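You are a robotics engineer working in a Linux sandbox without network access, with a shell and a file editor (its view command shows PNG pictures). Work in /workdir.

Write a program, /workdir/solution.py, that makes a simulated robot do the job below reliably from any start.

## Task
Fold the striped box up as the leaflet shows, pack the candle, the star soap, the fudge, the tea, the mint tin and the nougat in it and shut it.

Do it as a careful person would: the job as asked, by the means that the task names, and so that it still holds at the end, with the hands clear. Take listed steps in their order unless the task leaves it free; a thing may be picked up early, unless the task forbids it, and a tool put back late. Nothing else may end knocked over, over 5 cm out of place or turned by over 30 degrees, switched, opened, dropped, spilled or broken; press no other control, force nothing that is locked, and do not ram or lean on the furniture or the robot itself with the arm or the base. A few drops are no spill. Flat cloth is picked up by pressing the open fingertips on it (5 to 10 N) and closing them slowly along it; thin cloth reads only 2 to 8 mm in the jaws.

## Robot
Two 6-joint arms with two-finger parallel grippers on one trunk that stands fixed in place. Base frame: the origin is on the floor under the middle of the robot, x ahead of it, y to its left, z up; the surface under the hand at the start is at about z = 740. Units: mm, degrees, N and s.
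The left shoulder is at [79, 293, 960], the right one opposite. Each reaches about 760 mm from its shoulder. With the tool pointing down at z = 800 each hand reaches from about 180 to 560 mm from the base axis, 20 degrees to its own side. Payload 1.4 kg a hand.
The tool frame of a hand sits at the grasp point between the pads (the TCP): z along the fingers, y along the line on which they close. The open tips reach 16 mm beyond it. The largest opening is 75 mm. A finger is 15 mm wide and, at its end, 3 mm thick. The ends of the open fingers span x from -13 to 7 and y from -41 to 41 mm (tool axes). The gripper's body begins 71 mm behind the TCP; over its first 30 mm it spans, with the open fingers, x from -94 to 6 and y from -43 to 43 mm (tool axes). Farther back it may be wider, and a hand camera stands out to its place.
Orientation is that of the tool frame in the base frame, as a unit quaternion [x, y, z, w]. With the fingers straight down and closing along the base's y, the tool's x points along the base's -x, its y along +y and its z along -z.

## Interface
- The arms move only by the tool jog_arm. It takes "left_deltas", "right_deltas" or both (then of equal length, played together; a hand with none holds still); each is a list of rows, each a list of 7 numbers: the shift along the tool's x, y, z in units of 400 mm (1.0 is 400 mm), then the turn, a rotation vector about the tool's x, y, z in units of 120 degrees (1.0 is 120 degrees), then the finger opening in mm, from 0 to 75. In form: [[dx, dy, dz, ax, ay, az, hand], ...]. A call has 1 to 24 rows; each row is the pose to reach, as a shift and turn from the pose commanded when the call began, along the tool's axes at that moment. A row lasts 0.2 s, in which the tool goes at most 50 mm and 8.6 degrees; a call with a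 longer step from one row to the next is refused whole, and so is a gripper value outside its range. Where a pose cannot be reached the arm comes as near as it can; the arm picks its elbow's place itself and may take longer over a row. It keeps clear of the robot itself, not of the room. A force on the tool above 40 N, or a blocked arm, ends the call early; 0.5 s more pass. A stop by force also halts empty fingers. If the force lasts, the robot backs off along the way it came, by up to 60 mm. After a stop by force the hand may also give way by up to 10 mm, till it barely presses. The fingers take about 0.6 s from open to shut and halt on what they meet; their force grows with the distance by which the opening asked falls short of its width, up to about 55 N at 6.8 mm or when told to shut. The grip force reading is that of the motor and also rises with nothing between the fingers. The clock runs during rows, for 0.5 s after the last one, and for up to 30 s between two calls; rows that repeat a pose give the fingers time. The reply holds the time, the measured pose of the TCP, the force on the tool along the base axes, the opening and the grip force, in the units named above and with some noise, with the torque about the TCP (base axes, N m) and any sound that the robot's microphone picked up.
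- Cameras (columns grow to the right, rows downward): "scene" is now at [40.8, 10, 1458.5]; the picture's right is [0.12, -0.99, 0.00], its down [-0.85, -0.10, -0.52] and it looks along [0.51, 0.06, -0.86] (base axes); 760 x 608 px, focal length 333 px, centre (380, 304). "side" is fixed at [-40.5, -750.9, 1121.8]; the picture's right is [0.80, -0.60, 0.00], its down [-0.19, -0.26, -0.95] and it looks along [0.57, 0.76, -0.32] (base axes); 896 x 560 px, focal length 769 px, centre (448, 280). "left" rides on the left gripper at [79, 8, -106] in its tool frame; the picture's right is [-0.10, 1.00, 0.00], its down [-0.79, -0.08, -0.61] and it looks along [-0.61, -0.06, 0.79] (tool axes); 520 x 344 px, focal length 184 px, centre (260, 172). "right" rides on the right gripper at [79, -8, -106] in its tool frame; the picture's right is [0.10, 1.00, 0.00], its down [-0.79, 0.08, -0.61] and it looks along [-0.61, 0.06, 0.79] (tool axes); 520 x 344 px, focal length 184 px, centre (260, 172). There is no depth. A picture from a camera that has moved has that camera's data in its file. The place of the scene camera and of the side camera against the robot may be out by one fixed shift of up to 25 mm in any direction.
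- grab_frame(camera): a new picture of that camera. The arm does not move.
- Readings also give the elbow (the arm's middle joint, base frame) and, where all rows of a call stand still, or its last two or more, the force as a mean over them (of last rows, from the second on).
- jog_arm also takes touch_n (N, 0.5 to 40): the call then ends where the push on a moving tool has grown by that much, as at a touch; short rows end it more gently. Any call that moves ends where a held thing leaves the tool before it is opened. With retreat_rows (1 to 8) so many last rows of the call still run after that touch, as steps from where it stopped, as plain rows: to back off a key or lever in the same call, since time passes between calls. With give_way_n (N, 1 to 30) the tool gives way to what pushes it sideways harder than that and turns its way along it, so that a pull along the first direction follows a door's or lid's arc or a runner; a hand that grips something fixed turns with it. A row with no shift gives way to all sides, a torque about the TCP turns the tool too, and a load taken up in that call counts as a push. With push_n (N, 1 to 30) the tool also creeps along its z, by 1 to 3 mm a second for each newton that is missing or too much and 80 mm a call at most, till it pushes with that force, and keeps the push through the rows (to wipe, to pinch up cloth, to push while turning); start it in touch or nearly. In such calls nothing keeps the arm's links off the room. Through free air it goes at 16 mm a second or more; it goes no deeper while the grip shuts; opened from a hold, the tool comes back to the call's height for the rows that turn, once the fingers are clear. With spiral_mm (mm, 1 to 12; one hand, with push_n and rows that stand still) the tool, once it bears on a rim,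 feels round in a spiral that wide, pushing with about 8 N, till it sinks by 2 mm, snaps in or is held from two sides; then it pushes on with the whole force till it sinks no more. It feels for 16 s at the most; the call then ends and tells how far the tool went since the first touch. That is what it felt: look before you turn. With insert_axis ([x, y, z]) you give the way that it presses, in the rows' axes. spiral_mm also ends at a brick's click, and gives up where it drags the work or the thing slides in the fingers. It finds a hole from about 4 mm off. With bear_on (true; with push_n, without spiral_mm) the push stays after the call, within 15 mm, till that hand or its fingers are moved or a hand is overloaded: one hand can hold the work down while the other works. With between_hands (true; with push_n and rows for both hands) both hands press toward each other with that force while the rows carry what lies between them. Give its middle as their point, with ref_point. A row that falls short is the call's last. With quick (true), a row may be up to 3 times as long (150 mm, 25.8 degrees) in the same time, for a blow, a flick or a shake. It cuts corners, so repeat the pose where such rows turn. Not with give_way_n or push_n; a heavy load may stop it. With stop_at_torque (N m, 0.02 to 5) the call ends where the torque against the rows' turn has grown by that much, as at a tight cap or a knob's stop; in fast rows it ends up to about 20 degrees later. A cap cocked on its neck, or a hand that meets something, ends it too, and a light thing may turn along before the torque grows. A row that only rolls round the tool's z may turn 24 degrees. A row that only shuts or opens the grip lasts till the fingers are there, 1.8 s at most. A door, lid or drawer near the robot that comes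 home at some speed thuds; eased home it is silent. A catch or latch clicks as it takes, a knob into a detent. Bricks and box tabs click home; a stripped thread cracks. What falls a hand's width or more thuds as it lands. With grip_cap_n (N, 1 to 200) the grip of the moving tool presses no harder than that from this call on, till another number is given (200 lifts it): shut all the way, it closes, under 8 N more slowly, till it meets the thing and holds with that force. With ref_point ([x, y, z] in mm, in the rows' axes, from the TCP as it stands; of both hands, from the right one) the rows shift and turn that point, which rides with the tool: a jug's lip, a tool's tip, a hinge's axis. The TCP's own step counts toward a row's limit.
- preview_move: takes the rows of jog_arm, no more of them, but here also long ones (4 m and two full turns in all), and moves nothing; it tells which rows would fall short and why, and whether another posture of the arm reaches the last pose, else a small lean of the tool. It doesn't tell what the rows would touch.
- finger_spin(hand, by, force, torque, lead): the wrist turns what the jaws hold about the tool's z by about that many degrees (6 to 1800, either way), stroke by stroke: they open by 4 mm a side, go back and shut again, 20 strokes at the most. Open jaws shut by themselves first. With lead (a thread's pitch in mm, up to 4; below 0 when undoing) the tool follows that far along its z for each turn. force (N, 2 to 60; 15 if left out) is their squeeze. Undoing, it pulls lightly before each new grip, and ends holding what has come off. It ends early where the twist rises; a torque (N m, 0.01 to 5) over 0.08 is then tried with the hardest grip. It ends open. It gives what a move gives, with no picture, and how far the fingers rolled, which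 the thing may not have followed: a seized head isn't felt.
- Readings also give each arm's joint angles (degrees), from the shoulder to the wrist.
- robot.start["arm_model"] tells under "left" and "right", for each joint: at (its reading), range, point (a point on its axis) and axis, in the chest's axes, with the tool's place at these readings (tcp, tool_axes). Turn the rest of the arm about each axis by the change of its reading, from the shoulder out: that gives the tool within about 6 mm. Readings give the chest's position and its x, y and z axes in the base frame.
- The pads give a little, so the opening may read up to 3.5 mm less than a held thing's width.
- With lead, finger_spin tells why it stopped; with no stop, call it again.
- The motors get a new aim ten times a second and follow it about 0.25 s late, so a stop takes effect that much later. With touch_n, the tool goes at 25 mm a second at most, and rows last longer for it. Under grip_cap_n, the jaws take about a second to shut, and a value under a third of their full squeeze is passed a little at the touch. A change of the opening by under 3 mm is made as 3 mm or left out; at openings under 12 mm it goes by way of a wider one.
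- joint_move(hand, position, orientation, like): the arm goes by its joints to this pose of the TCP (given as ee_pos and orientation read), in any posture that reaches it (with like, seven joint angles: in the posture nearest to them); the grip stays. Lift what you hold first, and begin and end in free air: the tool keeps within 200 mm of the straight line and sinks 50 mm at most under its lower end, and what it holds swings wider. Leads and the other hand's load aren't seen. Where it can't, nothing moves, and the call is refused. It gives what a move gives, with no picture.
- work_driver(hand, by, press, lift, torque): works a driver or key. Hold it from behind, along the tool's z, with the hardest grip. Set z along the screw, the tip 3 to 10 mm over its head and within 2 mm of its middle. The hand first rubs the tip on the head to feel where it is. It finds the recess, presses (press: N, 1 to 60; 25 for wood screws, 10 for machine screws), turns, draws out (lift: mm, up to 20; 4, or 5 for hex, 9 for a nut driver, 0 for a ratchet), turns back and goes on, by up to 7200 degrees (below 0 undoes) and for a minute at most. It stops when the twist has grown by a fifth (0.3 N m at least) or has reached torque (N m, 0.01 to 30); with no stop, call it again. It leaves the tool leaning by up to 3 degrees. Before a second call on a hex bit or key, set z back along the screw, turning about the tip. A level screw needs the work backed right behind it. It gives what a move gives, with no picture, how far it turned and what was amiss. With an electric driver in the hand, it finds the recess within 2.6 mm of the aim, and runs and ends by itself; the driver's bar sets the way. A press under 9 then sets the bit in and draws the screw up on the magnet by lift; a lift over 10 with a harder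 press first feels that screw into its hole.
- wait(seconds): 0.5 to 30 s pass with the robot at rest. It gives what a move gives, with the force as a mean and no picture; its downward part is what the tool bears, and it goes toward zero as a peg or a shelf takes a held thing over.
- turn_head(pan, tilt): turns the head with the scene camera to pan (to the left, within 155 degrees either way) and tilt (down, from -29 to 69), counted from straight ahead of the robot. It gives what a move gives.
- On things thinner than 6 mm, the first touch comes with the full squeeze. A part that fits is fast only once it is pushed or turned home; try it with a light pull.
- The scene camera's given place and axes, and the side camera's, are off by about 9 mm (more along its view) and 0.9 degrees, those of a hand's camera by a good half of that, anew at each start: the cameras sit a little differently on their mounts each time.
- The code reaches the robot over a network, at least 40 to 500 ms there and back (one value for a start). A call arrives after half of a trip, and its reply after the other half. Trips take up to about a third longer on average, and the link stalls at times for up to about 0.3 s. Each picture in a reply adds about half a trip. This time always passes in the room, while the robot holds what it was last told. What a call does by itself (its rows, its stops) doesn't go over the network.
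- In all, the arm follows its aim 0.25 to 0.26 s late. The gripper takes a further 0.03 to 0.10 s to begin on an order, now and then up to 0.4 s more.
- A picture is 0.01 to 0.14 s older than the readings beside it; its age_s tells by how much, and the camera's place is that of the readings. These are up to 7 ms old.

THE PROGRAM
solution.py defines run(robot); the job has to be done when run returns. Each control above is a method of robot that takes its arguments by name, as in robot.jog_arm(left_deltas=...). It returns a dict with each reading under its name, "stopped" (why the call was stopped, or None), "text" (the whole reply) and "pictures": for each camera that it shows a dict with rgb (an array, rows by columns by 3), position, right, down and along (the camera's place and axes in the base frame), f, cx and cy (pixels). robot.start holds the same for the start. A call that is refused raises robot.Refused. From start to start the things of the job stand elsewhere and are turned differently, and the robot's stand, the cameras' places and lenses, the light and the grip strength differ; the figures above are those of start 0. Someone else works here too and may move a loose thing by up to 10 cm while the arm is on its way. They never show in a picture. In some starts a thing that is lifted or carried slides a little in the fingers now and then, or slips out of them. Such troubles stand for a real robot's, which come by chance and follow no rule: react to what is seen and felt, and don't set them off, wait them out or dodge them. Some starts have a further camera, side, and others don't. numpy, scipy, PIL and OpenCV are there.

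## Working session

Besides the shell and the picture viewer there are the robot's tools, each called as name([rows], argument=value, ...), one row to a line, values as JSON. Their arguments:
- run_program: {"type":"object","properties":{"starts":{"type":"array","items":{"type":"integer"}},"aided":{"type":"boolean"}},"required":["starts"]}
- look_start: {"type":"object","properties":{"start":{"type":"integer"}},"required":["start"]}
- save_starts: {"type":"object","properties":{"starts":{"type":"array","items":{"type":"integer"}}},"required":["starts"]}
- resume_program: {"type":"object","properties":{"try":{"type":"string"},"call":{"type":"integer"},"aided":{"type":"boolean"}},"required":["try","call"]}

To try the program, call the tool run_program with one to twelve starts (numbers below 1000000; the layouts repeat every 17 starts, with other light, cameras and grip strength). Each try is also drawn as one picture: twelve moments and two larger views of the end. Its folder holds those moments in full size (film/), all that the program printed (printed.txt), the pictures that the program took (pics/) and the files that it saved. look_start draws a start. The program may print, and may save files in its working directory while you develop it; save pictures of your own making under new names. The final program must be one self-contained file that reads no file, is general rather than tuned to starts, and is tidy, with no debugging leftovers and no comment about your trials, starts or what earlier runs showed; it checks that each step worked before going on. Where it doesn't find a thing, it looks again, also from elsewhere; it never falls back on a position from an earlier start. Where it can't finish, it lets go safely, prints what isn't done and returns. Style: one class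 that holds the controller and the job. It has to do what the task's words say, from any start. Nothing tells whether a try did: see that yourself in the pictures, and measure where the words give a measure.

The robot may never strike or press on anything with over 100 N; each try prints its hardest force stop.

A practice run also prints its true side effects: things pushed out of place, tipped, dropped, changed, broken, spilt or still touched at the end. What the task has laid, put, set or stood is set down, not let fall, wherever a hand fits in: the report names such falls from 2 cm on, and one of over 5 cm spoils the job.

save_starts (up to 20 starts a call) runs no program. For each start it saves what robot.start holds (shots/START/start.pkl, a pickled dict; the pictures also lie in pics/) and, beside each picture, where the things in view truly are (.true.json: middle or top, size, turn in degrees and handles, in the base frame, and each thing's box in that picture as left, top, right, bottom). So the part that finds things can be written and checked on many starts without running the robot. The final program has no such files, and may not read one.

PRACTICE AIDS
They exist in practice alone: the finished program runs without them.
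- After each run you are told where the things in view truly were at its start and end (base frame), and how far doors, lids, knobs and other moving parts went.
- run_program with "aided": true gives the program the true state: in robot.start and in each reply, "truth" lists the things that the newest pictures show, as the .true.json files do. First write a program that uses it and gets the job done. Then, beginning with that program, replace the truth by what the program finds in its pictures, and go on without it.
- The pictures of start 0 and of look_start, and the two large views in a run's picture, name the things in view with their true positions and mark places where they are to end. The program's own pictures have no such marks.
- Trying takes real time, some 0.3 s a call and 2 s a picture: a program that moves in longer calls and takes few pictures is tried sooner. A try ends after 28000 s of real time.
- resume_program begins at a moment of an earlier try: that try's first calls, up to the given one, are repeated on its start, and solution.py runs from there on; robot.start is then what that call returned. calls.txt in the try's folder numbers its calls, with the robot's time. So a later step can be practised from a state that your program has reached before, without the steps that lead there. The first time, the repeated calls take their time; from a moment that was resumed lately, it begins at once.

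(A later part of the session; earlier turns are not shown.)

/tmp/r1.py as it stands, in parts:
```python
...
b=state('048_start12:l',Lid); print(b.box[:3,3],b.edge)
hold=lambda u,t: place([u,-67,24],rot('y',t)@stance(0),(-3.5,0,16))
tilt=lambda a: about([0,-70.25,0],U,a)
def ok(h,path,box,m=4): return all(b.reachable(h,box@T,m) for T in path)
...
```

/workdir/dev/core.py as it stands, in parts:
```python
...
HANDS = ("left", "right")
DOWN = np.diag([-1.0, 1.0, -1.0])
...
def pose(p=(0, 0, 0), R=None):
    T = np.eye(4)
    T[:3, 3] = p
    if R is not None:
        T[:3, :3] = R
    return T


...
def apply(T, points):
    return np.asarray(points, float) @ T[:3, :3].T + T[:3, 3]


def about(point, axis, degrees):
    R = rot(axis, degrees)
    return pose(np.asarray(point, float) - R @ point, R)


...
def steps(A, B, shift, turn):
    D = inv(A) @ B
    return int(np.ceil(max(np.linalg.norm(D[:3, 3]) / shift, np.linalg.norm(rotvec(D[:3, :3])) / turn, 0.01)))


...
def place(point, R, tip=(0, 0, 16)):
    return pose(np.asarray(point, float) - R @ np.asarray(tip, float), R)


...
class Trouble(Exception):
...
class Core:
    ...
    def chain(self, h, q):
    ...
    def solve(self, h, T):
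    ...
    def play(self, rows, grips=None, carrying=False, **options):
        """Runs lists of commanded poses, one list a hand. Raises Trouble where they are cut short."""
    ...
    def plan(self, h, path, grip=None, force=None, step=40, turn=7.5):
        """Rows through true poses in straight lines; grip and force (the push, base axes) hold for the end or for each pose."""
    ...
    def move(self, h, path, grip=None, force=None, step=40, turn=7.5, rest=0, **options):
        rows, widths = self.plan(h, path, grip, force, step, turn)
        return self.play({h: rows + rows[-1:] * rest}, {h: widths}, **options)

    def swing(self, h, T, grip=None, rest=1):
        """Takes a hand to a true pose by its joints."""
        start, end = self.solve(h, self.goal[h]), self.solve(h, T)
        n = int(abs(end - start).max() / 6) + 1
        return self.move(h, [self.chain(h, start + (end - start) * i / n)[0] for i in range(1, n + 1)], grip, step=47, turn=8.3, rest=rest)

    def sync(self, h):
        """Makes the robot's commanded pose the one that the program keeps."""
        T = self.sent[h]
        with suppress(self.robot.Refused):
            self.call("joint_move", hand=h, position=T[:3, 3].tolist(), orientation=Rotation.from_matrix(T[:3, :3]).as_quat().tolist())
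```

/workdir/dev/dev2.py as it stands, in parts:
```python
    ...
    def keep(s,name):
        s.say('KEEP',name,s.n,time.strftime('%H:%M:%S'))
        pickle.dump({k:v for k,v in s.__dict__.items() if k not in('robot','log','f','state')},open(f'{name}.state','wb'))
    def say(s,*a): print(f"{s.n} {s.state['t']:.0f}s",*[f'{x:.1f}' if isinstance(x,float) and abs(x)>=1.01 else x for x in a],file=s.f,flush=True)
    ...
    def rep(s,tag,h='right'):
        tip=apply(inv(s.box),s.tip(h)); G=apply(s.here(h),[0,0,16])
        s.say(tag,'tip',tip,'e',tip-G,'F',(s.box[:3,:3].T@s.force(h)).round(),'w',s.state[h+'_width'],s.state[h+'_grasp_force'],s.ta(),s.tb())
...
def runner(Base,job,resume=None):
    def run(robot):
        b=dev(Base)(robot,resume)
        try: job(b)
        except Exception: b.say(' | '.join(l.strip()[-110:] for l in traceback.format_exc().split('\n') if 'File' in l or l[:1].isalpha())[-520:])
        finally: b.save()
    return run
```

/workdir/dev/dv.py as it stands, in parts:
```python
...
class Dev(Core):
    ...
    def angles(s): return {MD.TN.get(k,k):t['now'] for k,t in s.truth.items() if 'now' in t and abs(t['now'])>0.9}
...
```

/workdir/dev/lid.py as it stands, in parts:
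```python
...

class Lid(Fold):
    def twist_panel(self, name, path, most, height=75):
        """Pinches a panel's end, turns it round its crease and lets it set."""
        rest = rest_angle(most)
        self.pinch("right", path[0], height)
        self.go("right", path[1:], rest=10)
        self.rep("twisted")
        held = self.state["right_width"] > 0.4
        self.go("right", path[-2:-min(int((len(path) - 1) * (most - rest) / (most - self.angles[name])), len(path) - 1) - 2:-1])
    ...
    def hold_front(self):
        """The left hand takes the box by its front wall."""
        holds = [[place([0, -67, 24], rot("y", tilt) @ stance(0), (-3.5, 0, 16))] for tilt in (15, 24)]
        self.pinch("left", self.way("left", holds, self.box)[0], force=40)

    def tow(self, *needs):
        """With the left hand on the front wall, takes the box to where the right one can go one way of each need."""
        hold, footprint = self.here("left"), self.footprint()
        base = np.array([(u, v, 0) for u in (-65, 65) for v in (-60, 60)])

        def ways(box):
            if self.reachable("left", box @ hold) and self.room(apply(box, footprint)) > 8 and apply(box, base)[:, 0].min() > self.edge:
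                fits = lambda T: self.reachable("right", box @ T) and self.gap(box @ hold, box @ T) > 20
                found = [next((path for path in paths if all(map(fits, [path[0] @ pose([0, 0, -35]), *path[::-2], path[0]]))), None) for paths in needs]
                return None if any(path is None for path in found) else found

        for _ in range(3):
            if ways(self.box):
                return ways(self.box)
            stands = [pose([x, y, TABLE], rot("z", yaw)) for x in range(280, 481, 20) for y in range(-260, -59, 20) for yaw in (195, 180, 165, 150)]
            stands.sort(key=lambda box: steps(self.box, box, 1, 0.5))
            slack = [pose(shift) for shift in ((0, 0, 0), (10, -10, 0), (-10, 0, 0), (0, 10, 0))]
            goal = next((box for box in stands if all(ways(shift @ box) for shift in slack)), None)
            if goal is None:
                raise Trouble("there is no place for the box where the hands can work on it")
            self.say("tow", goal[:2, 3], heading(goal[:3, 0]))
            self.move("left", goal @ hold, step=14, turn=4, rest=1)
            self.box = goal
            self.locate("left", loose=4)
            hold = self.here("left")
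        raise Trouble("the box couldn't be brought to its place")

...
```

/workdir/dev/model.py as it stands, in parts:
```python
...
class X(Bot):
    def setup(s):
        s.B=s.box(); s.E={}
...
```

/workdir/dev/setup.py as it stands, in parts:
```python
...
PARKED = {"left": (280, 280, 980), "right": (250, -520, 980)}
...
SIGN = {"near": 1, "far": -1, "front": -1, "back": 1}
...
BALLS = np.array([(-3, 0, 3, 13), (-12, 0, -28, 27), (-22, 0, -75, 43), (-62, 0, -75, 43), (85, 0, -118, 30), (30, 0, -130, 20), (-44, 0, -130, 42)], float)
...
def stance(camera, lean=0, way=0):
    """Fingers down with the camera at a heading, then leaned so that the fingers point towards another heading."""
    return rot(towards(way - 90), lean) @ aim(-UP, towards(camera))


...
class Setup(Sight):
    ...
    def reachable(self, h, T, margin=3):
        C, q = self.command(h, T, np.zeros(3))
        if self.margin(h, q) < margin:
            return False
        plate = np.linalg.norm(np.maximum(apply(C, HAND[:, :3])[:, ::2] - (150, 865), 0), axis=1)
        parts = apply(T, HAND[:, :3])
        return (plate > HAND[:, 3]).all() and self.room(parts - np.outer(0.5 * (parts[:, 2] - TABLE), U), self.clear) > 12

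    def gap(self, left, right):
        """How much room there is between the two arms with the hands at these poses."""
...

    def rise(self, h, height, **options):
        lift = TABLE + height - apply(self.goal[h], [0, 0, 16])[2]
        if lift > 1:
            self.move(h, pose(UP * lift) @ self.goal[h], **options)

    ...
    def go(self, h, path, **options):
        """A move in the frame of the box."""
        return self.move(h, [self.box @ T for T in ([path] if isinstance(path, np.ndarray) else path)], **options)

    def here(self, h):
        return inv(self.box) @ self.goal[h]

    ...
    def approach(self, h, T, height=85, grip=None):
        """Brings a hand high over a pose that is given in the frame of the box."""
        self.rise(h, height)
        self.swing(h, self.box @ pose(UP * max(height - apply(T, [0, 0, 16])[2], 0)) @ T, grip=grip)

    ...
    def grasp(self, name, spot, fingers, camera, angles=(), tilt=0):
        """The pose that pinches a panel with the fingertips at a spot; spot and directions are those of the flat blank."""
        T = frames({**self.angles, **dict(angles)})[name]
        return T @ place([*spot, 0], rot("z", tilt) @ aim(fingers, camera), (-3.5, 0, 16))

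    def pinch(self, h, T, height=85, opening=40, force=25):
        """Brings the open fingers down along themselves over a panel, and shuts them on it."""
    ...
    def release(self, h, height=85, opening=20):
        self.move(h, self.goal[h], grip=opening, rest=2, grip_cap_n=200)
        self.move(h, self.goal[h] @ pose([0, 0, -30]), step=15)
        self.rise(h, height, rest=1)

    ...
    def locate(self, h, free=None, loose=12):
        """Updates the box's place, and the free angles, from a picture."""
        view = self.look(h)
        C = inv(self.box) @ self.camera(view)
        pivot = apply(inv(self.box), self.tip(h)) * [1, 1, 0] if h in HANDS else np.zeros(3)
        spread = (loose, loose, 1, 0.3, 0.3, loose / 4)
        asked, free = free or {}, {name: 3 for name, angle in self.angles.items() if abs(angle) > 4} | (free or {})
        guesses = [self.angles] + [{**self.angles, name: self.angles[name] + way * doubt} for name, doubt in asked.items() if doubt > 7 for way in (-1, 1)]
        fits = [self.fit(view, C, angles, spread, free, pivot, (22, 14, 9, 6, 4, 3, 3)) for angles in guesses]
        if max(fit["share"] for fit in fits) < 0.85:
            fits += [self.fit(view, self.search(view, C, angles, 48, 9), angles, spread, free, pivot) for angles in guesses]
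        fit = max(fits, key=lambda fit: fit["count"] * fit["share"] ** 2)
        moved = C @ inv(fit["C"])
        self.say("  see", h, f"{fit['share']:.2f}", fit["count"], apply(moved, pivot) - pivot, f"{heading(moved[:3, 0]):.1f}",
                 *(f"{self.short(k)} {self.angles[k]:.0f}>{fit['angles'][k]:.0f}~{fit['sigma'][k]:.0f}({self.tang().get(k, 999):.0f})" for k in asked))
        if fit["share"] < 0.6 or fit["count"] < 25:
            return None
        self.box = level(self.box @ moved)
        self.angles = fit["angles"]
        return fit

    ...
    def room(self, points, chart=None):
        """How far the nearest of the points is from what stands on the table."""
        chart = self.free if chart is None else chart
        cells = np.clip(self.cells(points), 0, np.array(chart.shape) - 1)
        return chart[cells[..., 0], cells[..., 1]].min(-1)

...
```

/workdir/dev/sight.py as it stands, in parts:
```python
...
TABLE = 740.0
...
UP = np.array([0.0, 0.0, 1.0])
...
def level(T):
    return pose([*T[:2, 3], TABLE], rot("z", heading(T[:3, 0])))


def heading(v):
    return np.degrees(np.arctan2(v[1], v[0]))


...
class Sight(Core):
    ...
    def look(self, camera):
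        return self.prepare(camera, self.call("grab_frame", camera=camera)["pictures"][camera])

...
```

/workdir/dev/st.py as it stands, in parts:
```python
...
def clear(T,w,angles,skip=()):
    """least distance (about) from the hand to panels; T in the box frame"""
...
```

View /workdir/v/m.png

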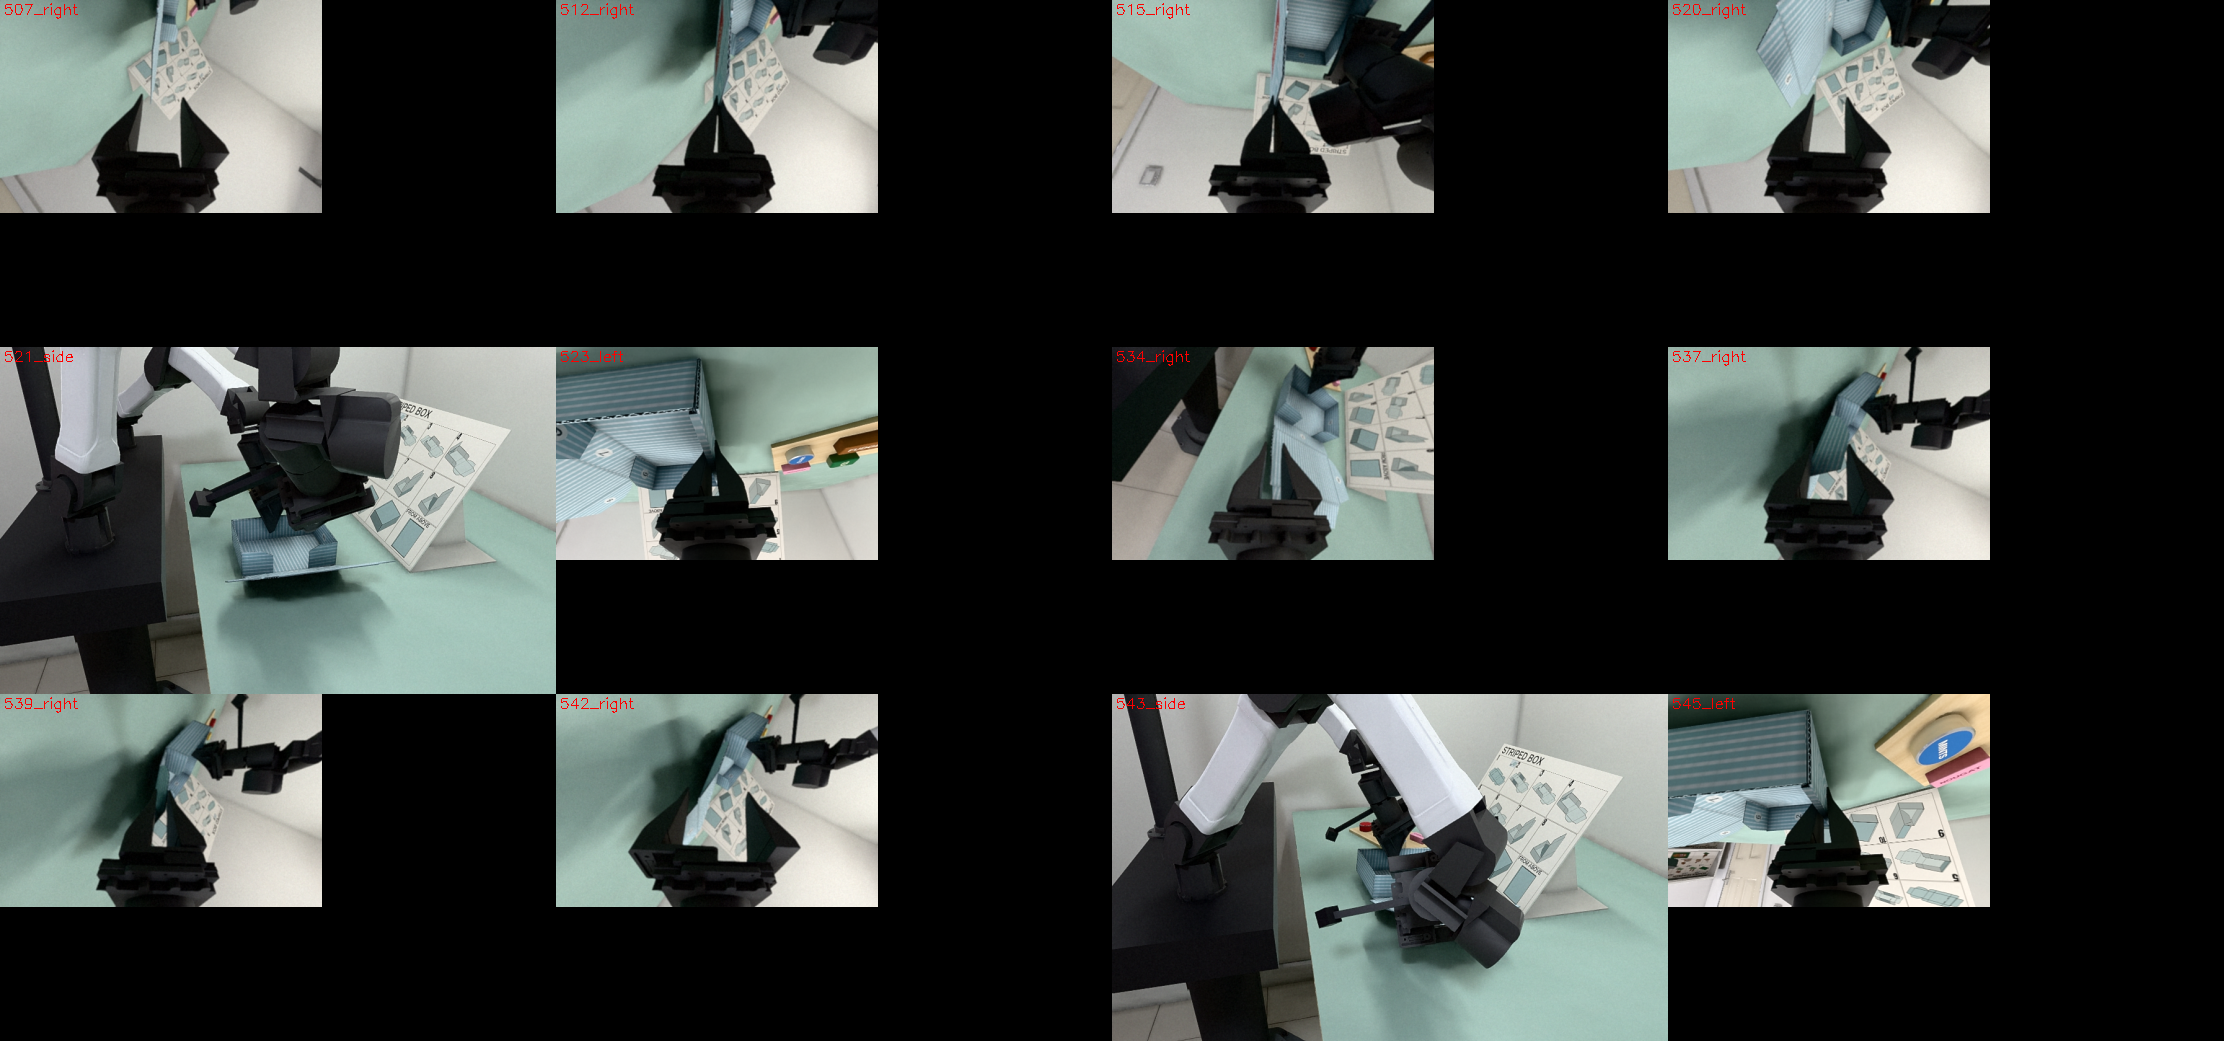

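```bash
cd /workdir/dev; cat > /tmp/r4.py <<'EOF_PY'
exec(open('/tmp/r1.py').read().split("yaws=(180")[0])
yaws=(165,150,135,120)
def reg(title,f,yaws):
    print(title,yaws)
    for x in range(420,299,-30):
        print(x,' | '.join(''.join(f(pose([x,y,TABLE],rot('z',yaw))) for y in range(-60,-241,-20)) for yaw in yaws))
for tau in (0,25,45):
  L=[tilt(tau)@hold(0,t) for t in (15,24)]
  def first(h,paths):
    def f(box):
        l=next((T for T in L if b.reachable('left',box@T)),None)
        if l is None: return '-'
        return next((str(i) for i,p in enumerate(paths) if ok(h,p,box,3) and min(b.gap(box@l,box@T) for T in p)>20),'.')
    return f
  rest=34+tau/8
  for end in('near','far'):
    s=SIGN[end]; n=end+' wing'
    W=lambda k,t,back: tilt(tau)@b.grasp(n,(s*124,221),-V,-s*U,{n:k,'back':back},-s*t)
    opts=[(t,B) for t in(25,15) for B in(rest,55,75)]
    reg(f'{n} tau {tau}',first('right',[[W(0,t,rest)@pose([0,0,-35])]+[W(k,t,rest+(B-rest)*min(k/60,1)) for k in range(0,156,31)]+[W(88,t,rest)@pose([0,0,-35])] for t,B in opts]),yaws)
A=dict(b.angles,back=40)
for t in (15,25,35):
    print(t,[clear(b.grasp('far wing',(-124,221),-V,U,{'far wing':k,'back':40},t),1.5,dict(A,**{'far wing':k}),['far wing']) for k in(120,140,150,156)])
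EOF_PY
time python /tmp/r4.py
```

```text
[ 373.9 -202.3  740. ] 207.0
near wing tau 0 (165, 150, 135, 120)
420 ........-- | .......--- | ......---- | .....-----
390 .........- | ........-- | .......--- | ......----
360 .........- | .........- | .........- | .......---
330 .......... | .......... | .......... | .........-
300 .......... | .......... | .......... | ..........
far wing tau 0 (165, 150, 135, 120)
420 ........-- | 3445...--- | 111111---- | 11111-----
390 .........- | 14455...-- | 1111114--- | 111111----
360 .........- | 11455....- | 111111455- | .......---
330 5......... | 111455.... | 111111155. | .........-
300 55........ | 111455.... | 1111111... | ..........
near wing tau 25 (165, 150, 135, 120)
420 0......... | 00000000.- | 000000---- | ----------
390 000....... | 000000000. | 00000000-- | 000-------
360 00000..... | 0000003... | 000000000- | 000000----
330 00033..... | 000003.... | 00000000.. | 0000000---
300 003....... | 00000..... | 0000000... | 000000000-
far wing tau 25 (165, 150, 135, 120)
420 .......... | .........- | 003333---- | ----------
390 .......... | 33........ | 00033333-- | 000-------
360 .......... | 3333...... | 000033333- | 000000----
330 .......... | 33333..... | 000003333. | 0000000---
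300 .......... | 033334.... | 000003333. | 000000003-
near wing tau 45 (165, 150, 135, 120)
420 .......... | .......... | ....------ | ----------
390 .......... | .......... | .......--- | ----------
360 .......... | .......... | .......... | .---------
330 .......... | .......... | .......... | .....-----
300 .......... | .......... | .......... | ........--
far wing tau 45 (165, 150, 135, 120)
420 .......... | .......... | ....------ | ----------
390 .......... | .......... | .......--- | ----------
360 .......... | .......... | .......... | .---------
330 .......... | .......... | .......... | .....-----
300 .......... | .......... | .......... | ........--
15 [(14, 'body flap'), (0, 'fing flap'), (-8, 'fing flap'), (-12, 'fing flap')]
25 [(15, 'fing lid'), (6, 'fing flap'), (-4, 'fing flap'), (-8, 'fing flap')]
35 [(15, 'fing lid'), (11, 'body flap'), (1, 'fing flap'), (-6, 'fing flap')]
real	0m15.213s
user	0m14.973s
sys	0m0.160s
```

```bash
cd /workdir; python - <<'EOF_PY'
p='/workdir/dev/setup.py'; s=open(p).read()
s=s.replace("        self.box = level(self.box @ moved)\n","        self.box = level(self.box @ moved) if self.box[2, 2] > 0.99 else self.box @ moved\n")
open(p,'w').write(s)
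p='/workdir/dev/lid.py'; s=open(p).read()
s=s[:s.index('    def tow(')]+'''    def tow(self, *needs, tilt=0, yaws=(180, 165, 150, 195)):
        """With the left hand on the front wall, takes the box to where the right one can go one way of each need."""
        hold, footprint = self.here("left"), self.footprint()
        base = np.array([(u, v, 0) for u in (-65, 65) for v in (-60, 60)])

        def ways(box):
            low = apply(box, footprint)
            if self.reachable("left", box @ hold) and self.room(low[low[:, 2] < TABLE + 60]) > 8 and apply(box, base)[:, 0].min() > self.edge:
                fits = lambda T: self.reachable("right", box @ T) and self.gap(box @ hold, box @ T) > 20
                found = [next((path for path in paths if all(map(fits, [path[0] @ pose([0, 0, -35]), *path[::-2], path[0]]))), None) for paths in needs]
                return None if any(path is None for path in found) else found

        for _ in range(3):
            if abs(self.box[2, 1] - sin(tilt)) < 0.1 and ways(self.box):
                self.move("left", self.goal["left"], force=-UP * 8)
                return ways(self.box)
            stands = [pose([x, y, TABLE], rot("z", yaw)) @ tipped(tilt) for x in range(280, 481, 20) for y in range(-260, -59, 20) for yaw in yaws]
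            stands.sort(key=lambda box: steps(self.box, box, 1, 0.5))
            slack = [pose(shift) for shift in ((0, 0, 0), (10, -10, 0), (-10, 0, 0), (0, 10, 0))]
            goal = next((box for box in stands if all(ways(shift @ box) for shift in slack)), None)
            if goal is None:
                raise Trouble("there is no place for the box where the hands can work on it")
            self.say("tow", goal[:2, 3], heading(goal[:3, 0]))
            self.move("left", goal @ hold, force=[0 * UP], step=14, turn=4, rest=1)
            self.box = goal
        raise Trouble("the box couldn't be brought to its place")

    def both(self, paths, **options):
        """Moves the hands together along poses, close to one another, in the frame of the box."""
        plans = {h: self.plan(h, [self.box @ T for T in path], step=48, turn=8.4)[0] for h, path in paths.items()}
        self.play(plans, **options)

    def raise_back_wall(self):
        hold = lambda back, tilt: self.grasp("flap", (0, 280), -V, U, dict(back=min(back, 90), lid=max(back - 90, 0)), tilt)
        backs = np.arange(0, 103, 2)
        path, = self.tow([[tipped(max(40 - back, 0)) @ hold(back, tilt) for back in backs] for tilt in (0, -15, -30)])
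        left = [tipped(40 - back) @ self.here("left") for back in backs[:21]]
        self.approach("right", path[0] @ pose([0, 0, -50]), 260, grip=50)
        self.go("left", left[::-2], rest=1)
        self.pinch("right", path[0], 230, opening=50)
        self.both(dict(left=left, right=path[:21]))
        self.go("right", path[21:], force=[-4 * self.box[:3, :3] @ T[:3, 2] for T in path[21:]], rest=8)
        self.look("right"); self.rep("upright")
        self.go("right", path[-2:19:-1])
        self.angles.update({"back": 36, "lid": 3, "near back ear": 86, "far back ear": 86})
        self.release("right", 0, 40)
        self.locate("right", dict(back=8, lid=3, flap=3), 4)

    def crease_wing(self, end, most=154):
        name, s = end + " wing", SIGN[end]
        ways = lambda: [[self.grasp(name, (s * 124, 221), -V, -s * U, {name: turn}, -s * tilt) for turn in np.linspace(self.angles[name], most, 22)] for tilt in (25, 15)]
        self.rise("right", 300)
        path, = self.tow(ways(), tilt=25, yaws=(150, 135, 120))
        self.swing("right", self.box @ path[0] @ pose([0, 0, -70]), grip=40)
        self.locate("right", dict(back=6, lid=3), 4)
        path, = self.tow(ways(), tilt=25, yaws=(150, 135, 120))
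        self.twist_panel(name, path, most, 0)
        self.go("right", self.here("right") @ pose([0, 0, -40]), rest=1)
        self.locate("right", {name: 10, "back": 6}, 4)

    def crease_flap(self, most=146):
        back = self.angles["back"]
        ways = lambda: [[self.grasp("flap", (47, 282), -V, U, dict(flap=turn, back=np.interp(turn, (0, 60), (back, 14)), lid=0), tilt) for turn in np.linspace(self.angles["flap"], most, 22)]
                        for tilt in (0, -15, -30)]
        self.rise("right", 300)
        path, = self.tow(ways())
        self.swing("right", self.box @ path[0] @ pose([0, 0, -70]), grip=40)
        self.locate("right", dict(back=6, lid=3), 4)
        back = self.angles["back"]
        path, = self.tow(ways())
        self.twist_panel("flap", path, most, 0)
        self.go("right", self.here("right") @ pose([0, 0, -40]), rest=1)
        self.locate("right", {"flap": 10, "back": 10}, 4)
'''
s=s.replace('''class Lid(Fold):''','''def tipped(degrees):
    """Tips the box forward over the foot of its front wall."""
    return about([0, -70.25, 0], U, degrees)


class Lid(Fold):''')
open(p,'w').write(s)
EOF_PY
cat > solution.py <<'EOF_S'
import sys; sys.path.insert(0,'/workdir/dev')
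from dev2 import *
from lid import *
def job(b):
    b.angles.update({'near back ear':84,'far back ear':84})
    b.approach('right',place([0,200,0],stance(0)),150)
    b.hold_front()
    b.raise_back_wall(); b.keep('m')
    for end in 'near','far':
        b.crease_wing(end); b.look('side'); b.keep(end)
    b.crease_flap(); b.look('side'); b.keep('n')
run=runner(Lid,job,'048_start12:l')
EOF_S
cat > dev/L <<'EOF_S'
#!/bin/bash
# short log of a run
for d in /workdir/runs/$1*; do echo "== $d" | sed 's/.*runs.//'; cut -c1-${2:-600} $d/log.txt | sed -E 's/(front|top|inner|nfe|ns|ffe|fs)=(8[7-9]|9[0-2]) //g; s/ +/ /g; s/\[ /[/g; s/File "[^"]*\/([a-z0-9]+).py", line/\1/g; s/Traceback .most recent call last.: //' ; done
EOF_S
chmod +x dev/L
```

```text
(no output)
```

resume_program(try="048_start12", call=443, aided=true)

```text
start 12: the program ran to its end; ended at 949 s after 18 calls; force stops 0; side effects: treats front is still touched; treats inner is still touched; treats flap is still touched; picture: runs/050_start12/film.png
truly, at the start (base frame, mm): striped box middle [349.0, -190.0, 741.0], turned 172.0 degrees; candle middle [415.0, 219.0, 759.0], turned 26.0 degrees; striped box inside top [349.0, -192.0, 742.0], turned 172.0 degrees; star soap middle [479.0, 247.0, 758.0], turned 13.0 degrees; fudge middle [444.0, 144.0, 758.0], turned 109.0 degrees; tea middle [509.0, 170.0, 759.0], turned 28.0 degrees; mint tin middle [474.0, 70.0, 758.0], turned 10.0 degrees; nougat middle [539.0, 96.0, 758.0], turned 116.0 degrees; striped box front wall middle [363.0, -96.0, 741.0], turned to -0.0 degrees (shut 90.0, open 0.0); striped box wall top middle [367.0, -68.0, 741.0], turned to -0.0 degrees (shut 90.0, open 0.0); striped box inner wall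 middle [371.0, -40.0, 741.0], turned to -0.0 degrees (shut 90.0, open 0.0); striped box right front ear middle [248.0, -78.0, 741.0], turned to -0.0 degrees (shut 90.0, open 0.0); striped box right side middle [233.0, -173.0, 741.0], turned to -0.0 degrees (shut 90.0, open 0.0); treats board middle [477.0, 157.0, 744.0], turned 22.0 degrees; striped box left front ear middle [479.0, -112.0, 741.0], turned to -0.0 degrees (shut 90.0, open 0.0); striped box left side middle [465.0, -207.0, 741.0], turned to -0.0 degrees (shut 90.0, open 0.0)
truly, at the end (base frame, mm): striped box middle [395.0, -174.0, 743.0], turned 165.0 degrees; candle middle [415.0, 219.0, 759.0], turned 26.0 degrees; striped box inside top [395.0, -175.0, 744.0], turned 165.0 degrees; mint tin middle [474.0, 70.0, 758.0], turned 10.0 degrees; striped box inner wall middle [412.0, -111.0, 772.0], turned to 91.4 degrees (shut 90.0, open 0.0); striped box front wall middle [413.0, -107.0, 771.0], turned to 89.7 degrees (shut 90.0, open 0.0); striped box lid flap middle [381.0, -223.0, 946.0], turned to -0.2 degrees (shut 90.0, open 0.0); striped box wall top middle [412.0, -110.0, 797.0], turned to 89.1 degrees (shut 90.0, open 0.0); striped box left front ear middle [472.0, -125.0, 772.0], turned to 89.6 degrees (shut 90.0, open 0.0); striped box right side middle [307.0, -151.0, 769.0], turned to 89.2 degrees (shut 90.0, open 0.0); striped box lid middle [378.0, -236.0, 859.0], turned to 14.0 degrees (shut 90.0, open 0.0); striped box left side middle [483.0, -198.0, 770.0], turned to 89.3 degrees (shut 90.0, open 0.0); striped box back wall middle [377.0, -243.0, 768.0], turned to 86.3 degrees (shut 90.0, open 0.0); striped box right back ear middle [316.0, -223.0, 767.0], turned to 89.4 degrees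 (shut 90.0, open 0.0); striped box right lid wing middle [274.0, -208.0, 861.0], turned to 0.6 degrees (shut 90.0, open 0.0); striped box left back ear middle [439.0, -256.0, 768.0], turned to 89.4 degrees (shut 90.0, open 0.0)
truly, parts that move: striped box front wall turns from 90 (shut) to 0 (open) degrees: -0 at the start, -0 to 90.1 on the way, 89.7 at the end; striped box wall top turns from 90 (shut) to 0 (open) degrees: -0 at the start, -0 to 89.9 on the way, 89.1 at the end; striped box inner wall turns from 90 (shut) to 0 (open) degrees: -0 at the start, -0 to 91.4 on the way, 91.4 at the end; striped box right front ear turns from 90 (shut) to 0 (open) degrees: -0 at the start, -0 to -0 on the way, -0 at the end; striped box right side turns from 90 (shut) to 0 (open) degrees: -0 at the start, -0 to 89.2 on the way, 89.2 at the end; striped box left front ear turns from 90 (shut) to 0 (open) degrees: -0 at the start, -0 to 89.7 on the way, 89.6 at the end; striped box left side turns from 90 (shut) to 0 (open) degrees: -0 at the start, -0 to 89.7 on the way, 89.3 at the end; striped box right back ear turns from 90 (shut) to 0 (open) degrees: 84.5 at the start, 84.4 to 89.4 on the way, 89.4 at the end
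```

```bash
cd /workdir; dev/L 050
```

```text
050_start12
448 916s pinched tip [3.5 -66.8 21.5] e [0.3 0.2 -1.1] F [0. 0. -0.] w 5.8 36.5 nbe=84 fbe=84 [387 -201 2 y179 t0]
448 916s tow [380. -180.] 165.0
456 934s pinched tip [4.8 196.6 223.7] e [1.4 -0.3 -1.5] F [0. 0. -0.] w 1.4 25.4 nbe=84 fbe=84 [400 -160 46 y165 t39]
459 947s # ['right hand out of reach, approached as far as the arm can: row 7 (row 7: the arm would meet the other arm; short by 8.0 mm and 3.0 degrees)']
461 949s | dev2 41, in run | File "solution.py", line 8, in job | lid 79, in raise_back_wall | setup 78, in go | core 234, in move | core 206, in play | oached as far as the arm can: row 7 (row 7: the arm would meet the other arm; short by 8.0 mm and 3.0 degrees)
```

```bash
cd /workdir; python - <<'EOF_PY'
p='/workdir/dev/lid.py'; s=open(p).read()
s=s.replace('self.grasp("flap", (0, 280), -V, U, dict(back=min(back, 90), lid=max(back - 90, 0)), tilt)','self.grasp("flap", (-30, 280), -V, U, dict(back=back), tilt)').replace('np.arange(0, 103, 2)','np.arange(0, 95, 2)').replace('box @ T) > 20','box @ T) > 26')
open(p,'w').write(s)
EOF_PY
```

```text
(no output)
```

resume_program(try="048_start12", call=443, aided=true)

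```text
start 12: the program ran to its end; ended at 956 s after 21 calls; force stops 0; side effects: treats front is still touched; treats inner is still touched; picture: runs/051_start12/film.png
truly, at the start (base frame, mm): striped box middle [349.0, -190.0, 741.0], turned 172.0 degrees; candle middle [415.0, 219.0, 759.0], turned 26.0 degrees; striped box inside top [349.0, -192.0, 742.0], turned 172.0 degrees; star soap middle [479.0, 247.0, 758.0], turned 13.0 degrees; fudge middle [444.0, 144.0, 758.0], turned 109.0 degrees; tea middle [509.0, 170.0, 759.0], turned 28.0 degrees; mint tin middle [474.0, 70.0, 758.0], turned 10.0 degrees; nougat middle [539.0, 96.0, 758.0], turned 116.0 degrees; striped box front wall middle [363.0, -96.0, 741.0], turned to -0.0 degrees (shut 90.0, open 0.0); striped box wall top middle [367.0, -68.0, 741.0], turned to -0.0 degrees (shut 90.0, open 0.0); striped box inner wall middle [371.0, -40.0, 741.0], turned to -0.0 degrees (shut 90.0, open 0.0); striped box right front ear middle [248.0, -78.0, 741.0], turned to -0.0 degrees (shut 90.0, open 0.0); striped box right side middle [233.0, -173.0, 741.0], turned to -0.0 degrees (shut 90.0, open 0.0); treats board middle [477.0, 157.0, 744.0], turned 22.0 degrees; striped box left front ear middle [479.0, -112.0, 741.0], turned to -0.0 degrees (shut 90.0, open 0.0); striped box left side middle [465.0, -207.0, 741.0], turned to -0.0 degrees (shut 90.0, open 0.0)
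truly, at the end (base frame, mm): striped box middle [387.0, -198.0, 742.0], turned 179.0 degrees; candle middle [415.0, 219.0, 759.0], turned 26.0 degrees; striped box inside top [387.0, -199.0, 743.0], turned 179.0 degrees; star soap middle [479.0, 247.0, 758.0], turned 13.0 degrees; fudge middle [444.0, 144.0, 758.0], turned 109.0 degrees; nougat middle [539.0, 96.0, 758.0], turned 116.0 degrees; striped box inner wall middle [388.0, -133.0, 769.0], turned to 90.7 degrees (shut 90.0, open 0.0); striped box front wall middle [388.0, -128.0, 768.0], turned to 89.7 degrees (shut 90.0, open 0.0); striped box wall top middle [388.0, -131.0, 794.0], turned to 89.9 degrees (shut 90.0, open 0.0); striped box lid flap middle [384.0, -438.0, 856.0], turned to 0.1 degrees (shut 90.0, open 0.0); striped box left front ear middle [450.0, -131.0, 768.0], turned to 89.6 degrees (shut 90.0, open 0.0); striped box right side middle [296.0, -197.0, 768.0], turned to 89.2 degrees (shut 90.0, open 0.0); striped box left side middle [479.0, -199.0, 768.0], turned to 89.3 degrees (shut 90.0, open 0.0); striped box lid middle [385.0, -366.0, 806.0], turned to 1.9 degrees (shut 90.0, open 0.0); striped box right back ear middle [323.0, -267.0, 767.0], turned to 85.3 degrees (shut 90.0, open 0.0); striped box left back ear middle [450.0, -268.0, 767.0], turned to 85.4 degrees (shut 90.0, open 0.0)
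truly, parts that move: striped box front wall turns from 90 (shut) to 0 (open) degrees: -0 at the start, -0 to 90.3 on the way, 89.7 at the end; striped box wall top turns from 90 (shut) to 0 (open) degrees: -0 at the start, -0 to 90 on the way, 89.9 at the end; striped box inner wall turns from 90 (shut) to 0 (open) degrees: -0 at the start, -0 to 90.7 on the way, 90.7 at the end; striped box right front ear turns from 90 (shut) to 0 (open) degrees: -0 at the start, -0 to -0 on the way, -0 at the end; striped box right side turns from 90 (shut) to 0 (open) degrees: -0 at the start, -0 to 89.2 on the way, 89.2 at the end; striped box left front ear turns from 90 (shut) to 0 (open) degrees: -0 at the start, -0 to 89.8 on the way, 89.6 at the end; striped box left side turns from 90 (shut) to 0 (open) degrees: -0 at the start, -0 to 89.7 on the way, 89.3 at the end; striped box right back ear turns from 90 (shut) to 0 (open) degrees: 84.5 at the start, 84.3 to 86.5 on the way, 85.3 at the end
```

```bash
cd /workdir; dev/L 051
```

```text
051_start12
448 916s pinched tip [3.4 -66.1 22.6] e [0.2 0.9 -0. ] F [1. -1. 0.] w 5.8 36.4 nbe=84 fbe=84 [387 -202 1 y179 t0]
455 932s pinched tip [-26.3 196.6 222.7] e [0.6 0.4 -1.9] F [-0. 1. -0.] w 1.4 25.4 nbe=84 fbe=84 [388 -182 43 y179 t39]
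459 946s upright tip [-27.2 56.1 212.1] e [-0.2 1.2 3.1] F [3. 1. 0.] w 1.4 24.9 back=83 lid=13 nbe=84 fbe=84 [388 -196 1 y180 t1]
464 956s see right 0.88 123 [2.4 -0.9 -0.3] 0.3 back 36>33~1(83) lid 3>3~1(2) flap 0>-0~2(0)
464 956s KEEP m 464 11:43:48
464 956s | dev2 41, in run | File "solution.py", line 10, in job | lid 89, in crease_wing | setup 69, in rise | core 233, in move | core 224, in plan | core.Trouble: the right hand can't reach [373. -462. 1049.] [-46. 32. 70. 89. 36. -41.]
```

```bash
cd /workdir; python - <<'EOF_PY'
p='/workdir/dev/core.py'; s=open(p).read()
old=s[s.index('    def swing('):s.index('    def sync(')]
new='''    def arc(self, h, stops):
        """The poses that a hand passes as it goes by its joints from one true pose through the others."""
        joints = [self.solve(h, T) for T in stops]
        return [self.chain(h, q)[0] for a, b in zip(joints, joints[1:]) for q in np.linspace(a, b, int(abs(b - a).max() / 6) + 2)[1:]]

'''
s=s.replace(old,new); open(p,'w').write(s)
p='/workdir/dev/setup.py'; s=open(p).read()
old=s[s.index('    def rise('):s.index('    def go(')]
new='''    def leeway(self, h, T, card):
        """How far a hand at this pose is from the card and from the other arm."""
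        radii = BALLS[:, 3] + (BALLS[:, 2] > -30) * self.grip[h] * 0.3
        hands = {**self.goal, h: T}
        return min((np.linalg.norm(apply(T, BALLS[:, :3])[:, None] - card, axis=2).min(1) - radii).min(), self.gap(*map(hands.get, HANDS)) - 10)

    def swing(self, h, T, grip=None, rest=1):
        """Takes a hand to a true pose by its joints, round the box and the other arm."""
        card = np.zeros((1, 3)) if self.box is None else apply(self.box, self.footprint())
        start, back, up, home = self.goal[h], pose([0, 0, -50]), pose(UP * 60), pose(PARKED[h], DOWN)
        wanted = min(self.leeway(h, start, card) - 3, self.leeway(h, T, card) - 3, 20)
        best = -np.inf, None
        for stops in [], [start @ back], [T @ back], [up @ start], [up @ T], [start @ back, T @ back], [up @ start, up @ T], [home], [start @ back, home, T @ back]:
            path = self.arc(h, [start, *stops, T])
            least = min(self.leeway(h, P, card) - 100 * (not self.reachable(h, P, 1)) for P in path)
            best = max(best, (least, path), key=lambda item: item[0])
            if least > wanted:
                break
        else:
            self.say("tight swing", h, best[0], wanted)
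        self.move(h, best[1], grip, step=47, turn=8.3, rest=rest)

    def rise(self, h, height, **options):
        lift = TABLE + height - apply(self.goal[h], [0, 0, 16])[2]
        if lift > 1:
            self.move(h, pose(UP * lift) @ self.goal[h], **options)

    def park(self, h):
        if np.linalg.norm(self.goal[h][:3, 3] - PARKED[h]) > 60:
            self.rise(h, 85)
            self.swing(h, pose(PARKED[h], DOWN), rest=0)

'''
s=s.replace(old,new); open(p,'w').write(s)
p='/workdir/dev/lid.py'; s=open(p).read()
s=s.replace('''        self.rise("right", 300)\n''','')
s=s.replace('''            self.move("left", goal @ hold, force''','''            self.park("right")\n            self.move("left", goal @ hold, force''')
open(p,'w').write(s)
EOF_PY
cat > solution.py <<'EOF_S'
import sys; sys.path.insert(0,'/workdir/dev')
from dev2 import *
from lid import *
def job(b):
    for end in 'near','far':
        b.crease_wing(end); b.look('side'); b.keep(end)
    b.crease_flap(); b.look('side'); b.keep('n')
run=runner(Lid,job,'051_start12:m')
EOF_S
```

```text
(no output)
```

resume_program(try="051_start12", call=464, aided=true)

```text
start 12: the program ran to its end; ended at 963 s after 3 calls; force stops 0; side effects: treats front is still touched; treats inner is still touched; picture: runs/052_start12/film.png
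truly, at the start (base frame, mm): striped box middle [349.0, -190.0, 741.0], turned 172.0 degrees; candle middle [415.0, 219.0, 759.0], turned 26.0 degrees; striped box inside top [349.0, -192.0, 742.0], turned 172.0 degrees; star soap middle [479.0, 247.0, 758.0], turned 13.0 degrees; fudge middle [444.0, 144.0, 758.0], turned 109.0 degrees; tea middle [509.0, 170.0, 759.0], turned 28.0 degrees; mint tin middle [474.0, 70.0, 758.0], turned 10.0 degrees; nougat middle [539.0, 96.0, 758.0], turned 116.0 degrees; striped box front wall middle [363.0, -96.0, 741.0], turned to -0.0 degrees (shut 90.0, open 0.0); striped box wall top middle [367.0, -68.0, 741.0], turned to -0.0 degrees (shut 90.0, open 0.0); striped box inner wall middle [371.0, -40.0, 741.0], turned to -0.0 degrees (shut 90.0, open 0.0); striped box right front ear middle [248.0, -78.0, 741.0], turned to -0.0 degrees (shut 90.0, open 0.0); striped box right side middle [233.0, -173.0, 741.0], turned to -0.0 degrees (shut 90.0, open 0.0); treats board middle [477.0, 157.0, 744.0], turned 22.0 degrees; striped box left front ear middle [479.0, -112.0, 741.0], turned to -0.0 degrees (shut 90.0, open 0.0); striped box left side middle [465.0, -207.0, 741.0], turned to -0.0 degrees (shut 90.0, open 0.0)
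truly, at the end (base frame, mm): striped box middle [379.0, -153.0, 769.0], turned 150.0 degrees; candle middle [415.0, 219.0, 759.0], turned 26.0 degrees; striped box inside top [379.0, -154.0, 770.0], turned 150.0 degrees; fudge middle [444.0, 144.0, 758.0], turned 109.0 degrees; tea middle [509.0, 170.0, 759.0], turned 28.0 degrees; mint tin middle [474.0, 70.0, 758.0], turned 10.0 degrees; striped box inner wall middle [415.0, -93.0, 767.0], turned to 90.7 degrees (shut 90.0, open 0.0); striped box front wall middle [417.0, -89.0, 765.0], turned to 89.5 degrees (shut 90.0, open 0.0); striped box wall top middle [421.0, -82.0, 789.0], turned to 89.8 degrees (shut 90.0, open 0.0); striped box left front ear middle [469.0, -122.0, 766.0], turned to 89.6 degrees (shut 90.0, open 0.0); striped box right side middle [306.0, -98.0, 793.0], turned to 89.2 degrees (shut 90.0, open 0.0); striped box left side middle [464.0, -190.0, 793.0], turned to 89.3 degrees (shut 90.0, open 0.0); striped box right back ear middle [298.0, -167.0, 821.0], turned to 85.1 degrees (shut 90.0, open 0.0); striped box left back ear middle [408.0, -231.0, 821.0], turned to 85.3 degrees (shut 90.0, open 0.0); striped box back wall middle [340.0, -221.0, 819.0], turned to 31.9 degrees (shut 90.0, open 0.0); striped box lid flap middle [291.0, -305.0, 970.0], turned to 0.1 degrees (shut 90.0, open 0.0)
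truly, parts that move: striped box front wall turns from 90 (shut) to 0 (open) degrees: -0 at the start, -0 to 90.3 on the way, 89.5 at the end; striped box wall top turns from 90 (shut) to 0 (open) degrees: -0 at the start, -0 to 90 on the way, 89.8 at the end; striped box inner wall turns from 90 (shut) to 0 (open) degrees: -0 at the start, -0 to 90.7 on the way, 90.7 at the end; striped box right front ear turns from 90 (shut) to 0 (open) degrees: -0 at the start, -0 to -0 on the way, -0 at the end; striped box right side turns from 90 (shut) to 0 (open) degrees: -0 at the start, -0 to 89.2 on the way, 89.2 at the end; striped box left front ear turns from 90 (shut) to 0 (open) degrees: -0 at the start, -0 to 89.8 on the way, 89.6 at the end; striped box left side turns from 90 (shut) to 0 (open) degrees: -0 at the start, -0 to 89.7 on the way, 89.3 at the end; striped box right back ear turns from 90 (shut) to 0 (open) degrees: 84.5 at the start, 84.3 to 85.3 on the way, 85.1 at the end
```

```bash
cd /workdir; dev/L 052
```

```text
052_start12
464 956s tow [363.3 -154.3] 150.0
467 963s tight swing right -64.2 20
467 963s | dev2 41, in run | File "solution.py", line 6, in job | lid 91, in crease_wing | setup 86, in swing | core 233, in move | core 224, in plan | core.Trouble: the right hand can't reach [250. -520. 1040.] [-42. 13. 76. 89. 91. -45.]
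```

```bash
cd /workdir; python - <<'EOF_PY'
p='/workdir/dev/lid.py'; s=open(p).read()
s=s.replace('pose([0, 0, -70])','pose([0, 0, -45])').replace('path[0] @ pose([0, 0, -35])','path[0] @ pose([0, 0, -45])').replace('''        self.go("right", self.here("right") @ pose([0, 0, -40]), rest=1)\n''','')
open(p,'w').write(s)
p='/workdir/dev/setup.py'; s=open(p).read()
s=s.replace("least = min(self.leeway(h, P, card) - 100 * (not self.reachable(h, P, 1)) for P in path)","least = min(self.leeway(h, P, card) for P in path) - 100 * sum(not self.reachable(h, P, 1) for P in path)")
open(p,'w').write(s)
EOF_PY
```

```text
(no output)
```

resume_program(try="051_start12", call=464, aided=true)

```text
start 12: the program ran to its end; ended at 1056 s after 47 calls; force stops 0; side effects: treats front is still touched; treats inner is still touched; picture: runs/053_start12/film.png
truly, at the start (base frame, mm): striped box middle [349.0, -190.0, 741.0], turned 172.0 degrees; candle middle [415.0, 219.0, 759.0], turned 26.0 degrees; striped box inside top [349.0, -192.0, 742.0], turned 172.0 degrees; star soap middle [479.0, 247.0, 758.0], turned 13.0 degrees; fudge middle [444.0, 144.0, 758.0], turned 109.0 degrees; tea middle [509.0, 170.0, 759.0], turned 28.0 degrees; mint tin middle [474.0, 70.0, 758.0], turned 10.0 degrees; nougat middle [539.0, 96.0, 758.0], turned 116.0 degrees; striped box front wall middle [363.0, -96.0, 741.0], turned to -0.0 degrees (shut 90.0, open 0.0); striped box wall top middle [367.0, -68.0, 741.0], turned to -0.0 degrees (shut 90.0, open 0.0); striped box inner wall middle [371.0, -40.0, 741.0], turned to -0.0 degrees (shut 90.0, open 0.0); striped box right front ear middle [248.0, -78.0, 741.0], turned to -0.0 degrees (shut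 90.0, open 0.0); striped box right side middle [233.0, -173.0, 741.0], turned to -0.0 degrees (shut 90.0, open 0.0); treats board middle [477.0, 157.0, 744.0], turned 22.0 degrees; striped box left front ear middle [479.0, -112.0, 741.0], turned to -0.0 degrees (shut 90.0, open 0.0); striped box left side middle [465.0, -207.0, 741.0], turned to -0.0 degrees (shut 90.0, open 0.0)
truly, at the end (base frame, mm): striped box middle [393.0, -181.0, 741.0], turned -179.0 degrees; striped box inside top [393.0, -182.0, 742.0], turned -179.0 degrees; fudge middle [444.0, 144.0, 758.0], turned 109.0 degrees; tea middle [509.0, 170.0, 759.0], turned 28.0 degrees; mint tin middle [474.0, 70.0, 758.0], turned 10.0 degrees; nougat middle [539.0, 96.0, 758.0], turned 116.0 degrees; striped box inner wall middle [393.0, -115.0, 768.0], turned to 92.0 degrees (shut 90.0, open 0.0); striped box front wall middle [392.0, -111.0, 767.0], turned to 89.5 degrees (shut 90.0, open 0.0); striped box wall top middle [393.0, -113.0, 793.0], turned to 88.5 degrees (shut 90.0, open 0.0); striped box right front ear middle [330.0, -114.0, 767.0], turned to 89.6 degrees (shut 90.0, open 0.0); striped box left front ear middle [455.0, -113.0, 767.0], turned to 89.6 degrees (shut 90.0, open 0.0); striped box right lid wing middle [304.0, -366.0, 784.0], turned to 80.3 degrees (shut 90.0, open 0.0); striped box lid flap middle [396.0, -429.0, 801.0], turned to 78.4 degrees (shut 90.0, open 0.0); striped box right side middle [302.0, -182.0, 767.0], turned to 89.2 degrees (shut 90.0, open 0.0); striped box lid middle [395.0, -366.0, 764.0], turned to 6.1 degrees (shut 90.0, open 0.0); striped box left side middle [485.0, -180.0, 767.0], turned to 89.2 degrees (shut 90.0, open 0.0)
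truly, parts that move: striped box front wall turns from 90 (shut) to 0 (open) degrees: -0 at the start, -0 to 90 on the way, 89.5 at the end; striped box wall top turns from 90 (shut) to 0 (open) degrees: -0 at the start, -0 to 89.9 on the way, 88.5 at the end; striped box inner wall turns from 90 (shut) to 0 (open) degrees: -0 at the start, -0 to 92 on the way, 92 at the end; striped box right front ear turns from 90 (shut) to 0 (open) degrees: -0 at the start, -0 to 89.6 on the way, 89.6 at the end; striped box right side turns from 90 (shut) to 0 (open) degrees: -0 at the start, -0 to 89.2 on the way, 89.2 at the end; striped box left front ear turns from 90 (shut) to 0 (open) degrees: -0 at the start, -0 to 89.6 on the way, 89.6 at the end; striped box left side turns from 90 (shut) to 0 (open) degrees: -0 at the start, -0 to 89.3 on the way, 89.2 at the end; striped box lid flap turns from 90 (shut) to 0 (open) degrees: 0.1 at the start, -8.4 to 138.7 on the way, 78.4 at the end
```

```bash
cd /workdir; dev/L 053
```

```text
053_start12
464 956s tow [363.3 -134.3] 150.0
467 963s tight swing right -8.8 16.2
470 971s see right 0.74 146 [0.7 2.6 0.6] -1.1 back 33>35~2(83) lid 3>-1~2(2)
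474 980s pinched tip [120.4 196.5 86.1] e [-0.4 0.2 -0.2] F [0. 0. 0.] w 0.7 59.2 back=83 lid=2 nbe=85 fbe=85 [380 -133 28 y149 t24]
476 987s twisted tip [59.3 192.6 96.1] e [1.4 4.3 -2.3] F [1. 2. 0.] w 0.7 58.5 back=83 lid=2 nw=153 nbe=85 fbe=85 [378 -133 27 y148 t23]
480 992s see right 0.82 211 [10.9 -5.8 -0.8] -1.6 nw 92>103~3(86) back 35>31~0(83)
481 992s KEEP near 481 11:47:42
484 1000s see right 0.68 209 [-3.6 -2. -0. ] -0.4 back 31>33~2(83) lid -1>-3~2(2)
488 1008s pinched tip [-120.2 199.7 80.1] e [0.4 -0.5 1.1] F [-1. 0. 0.] w 0.7 59.2 back=83 lid=2 nw=86 nbe=85 fbe=85 [378 -133 28 y149 t24]
490 1016s twisted tip [-58. 194.6 90.9] e [0.2 1.6 -0.6] F [-3. 1. 2.] w 1.4 24.8 back=83 flap=-8 nw=86 fw=153 nbe=85 fbe=85 [376 -133 28 y148 t24]
494 1021s see right 0.83 306 [-4.8 -2.6 -0.4] 2.2 fw 92>102~10(86) back 33>32~0(83)
495 1021s KEEP far 495 11:48:21
495 1021s tow [380. -180.] 180.0
500 1033s see right 0.53 236 [-78.5 -42.6 -0.1] 5.9 back 32>28~1(83) lid -3>-1~1(-0)
504 1041s pinched tip [50. 248.2 111.6] e [-0.1 -0.3 -0.3] F [-0. 1. -0.] w 1.4 25.8 back=83 nw=86 fw=86 nbe=85 fbe=85 [393 -177 0 y-180 t0]
506 1049s twisted tip [46.1 221.6 57.9] e [-3.9 -2.3 3.6] F [2. -6. 14.] w 1.4 25.3 back=83 flap=139 lid=20 nw=80 fw=86 nbe=85 fbe=85 [395 -181 0 y-179 t0]
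510 1054s see right 0.49 69 [17.4 4.8 0.3] -5.0 flap 86>87~10(78) back 32>21~1(83)
511 1054s KEEP n 511 11:49:12
```

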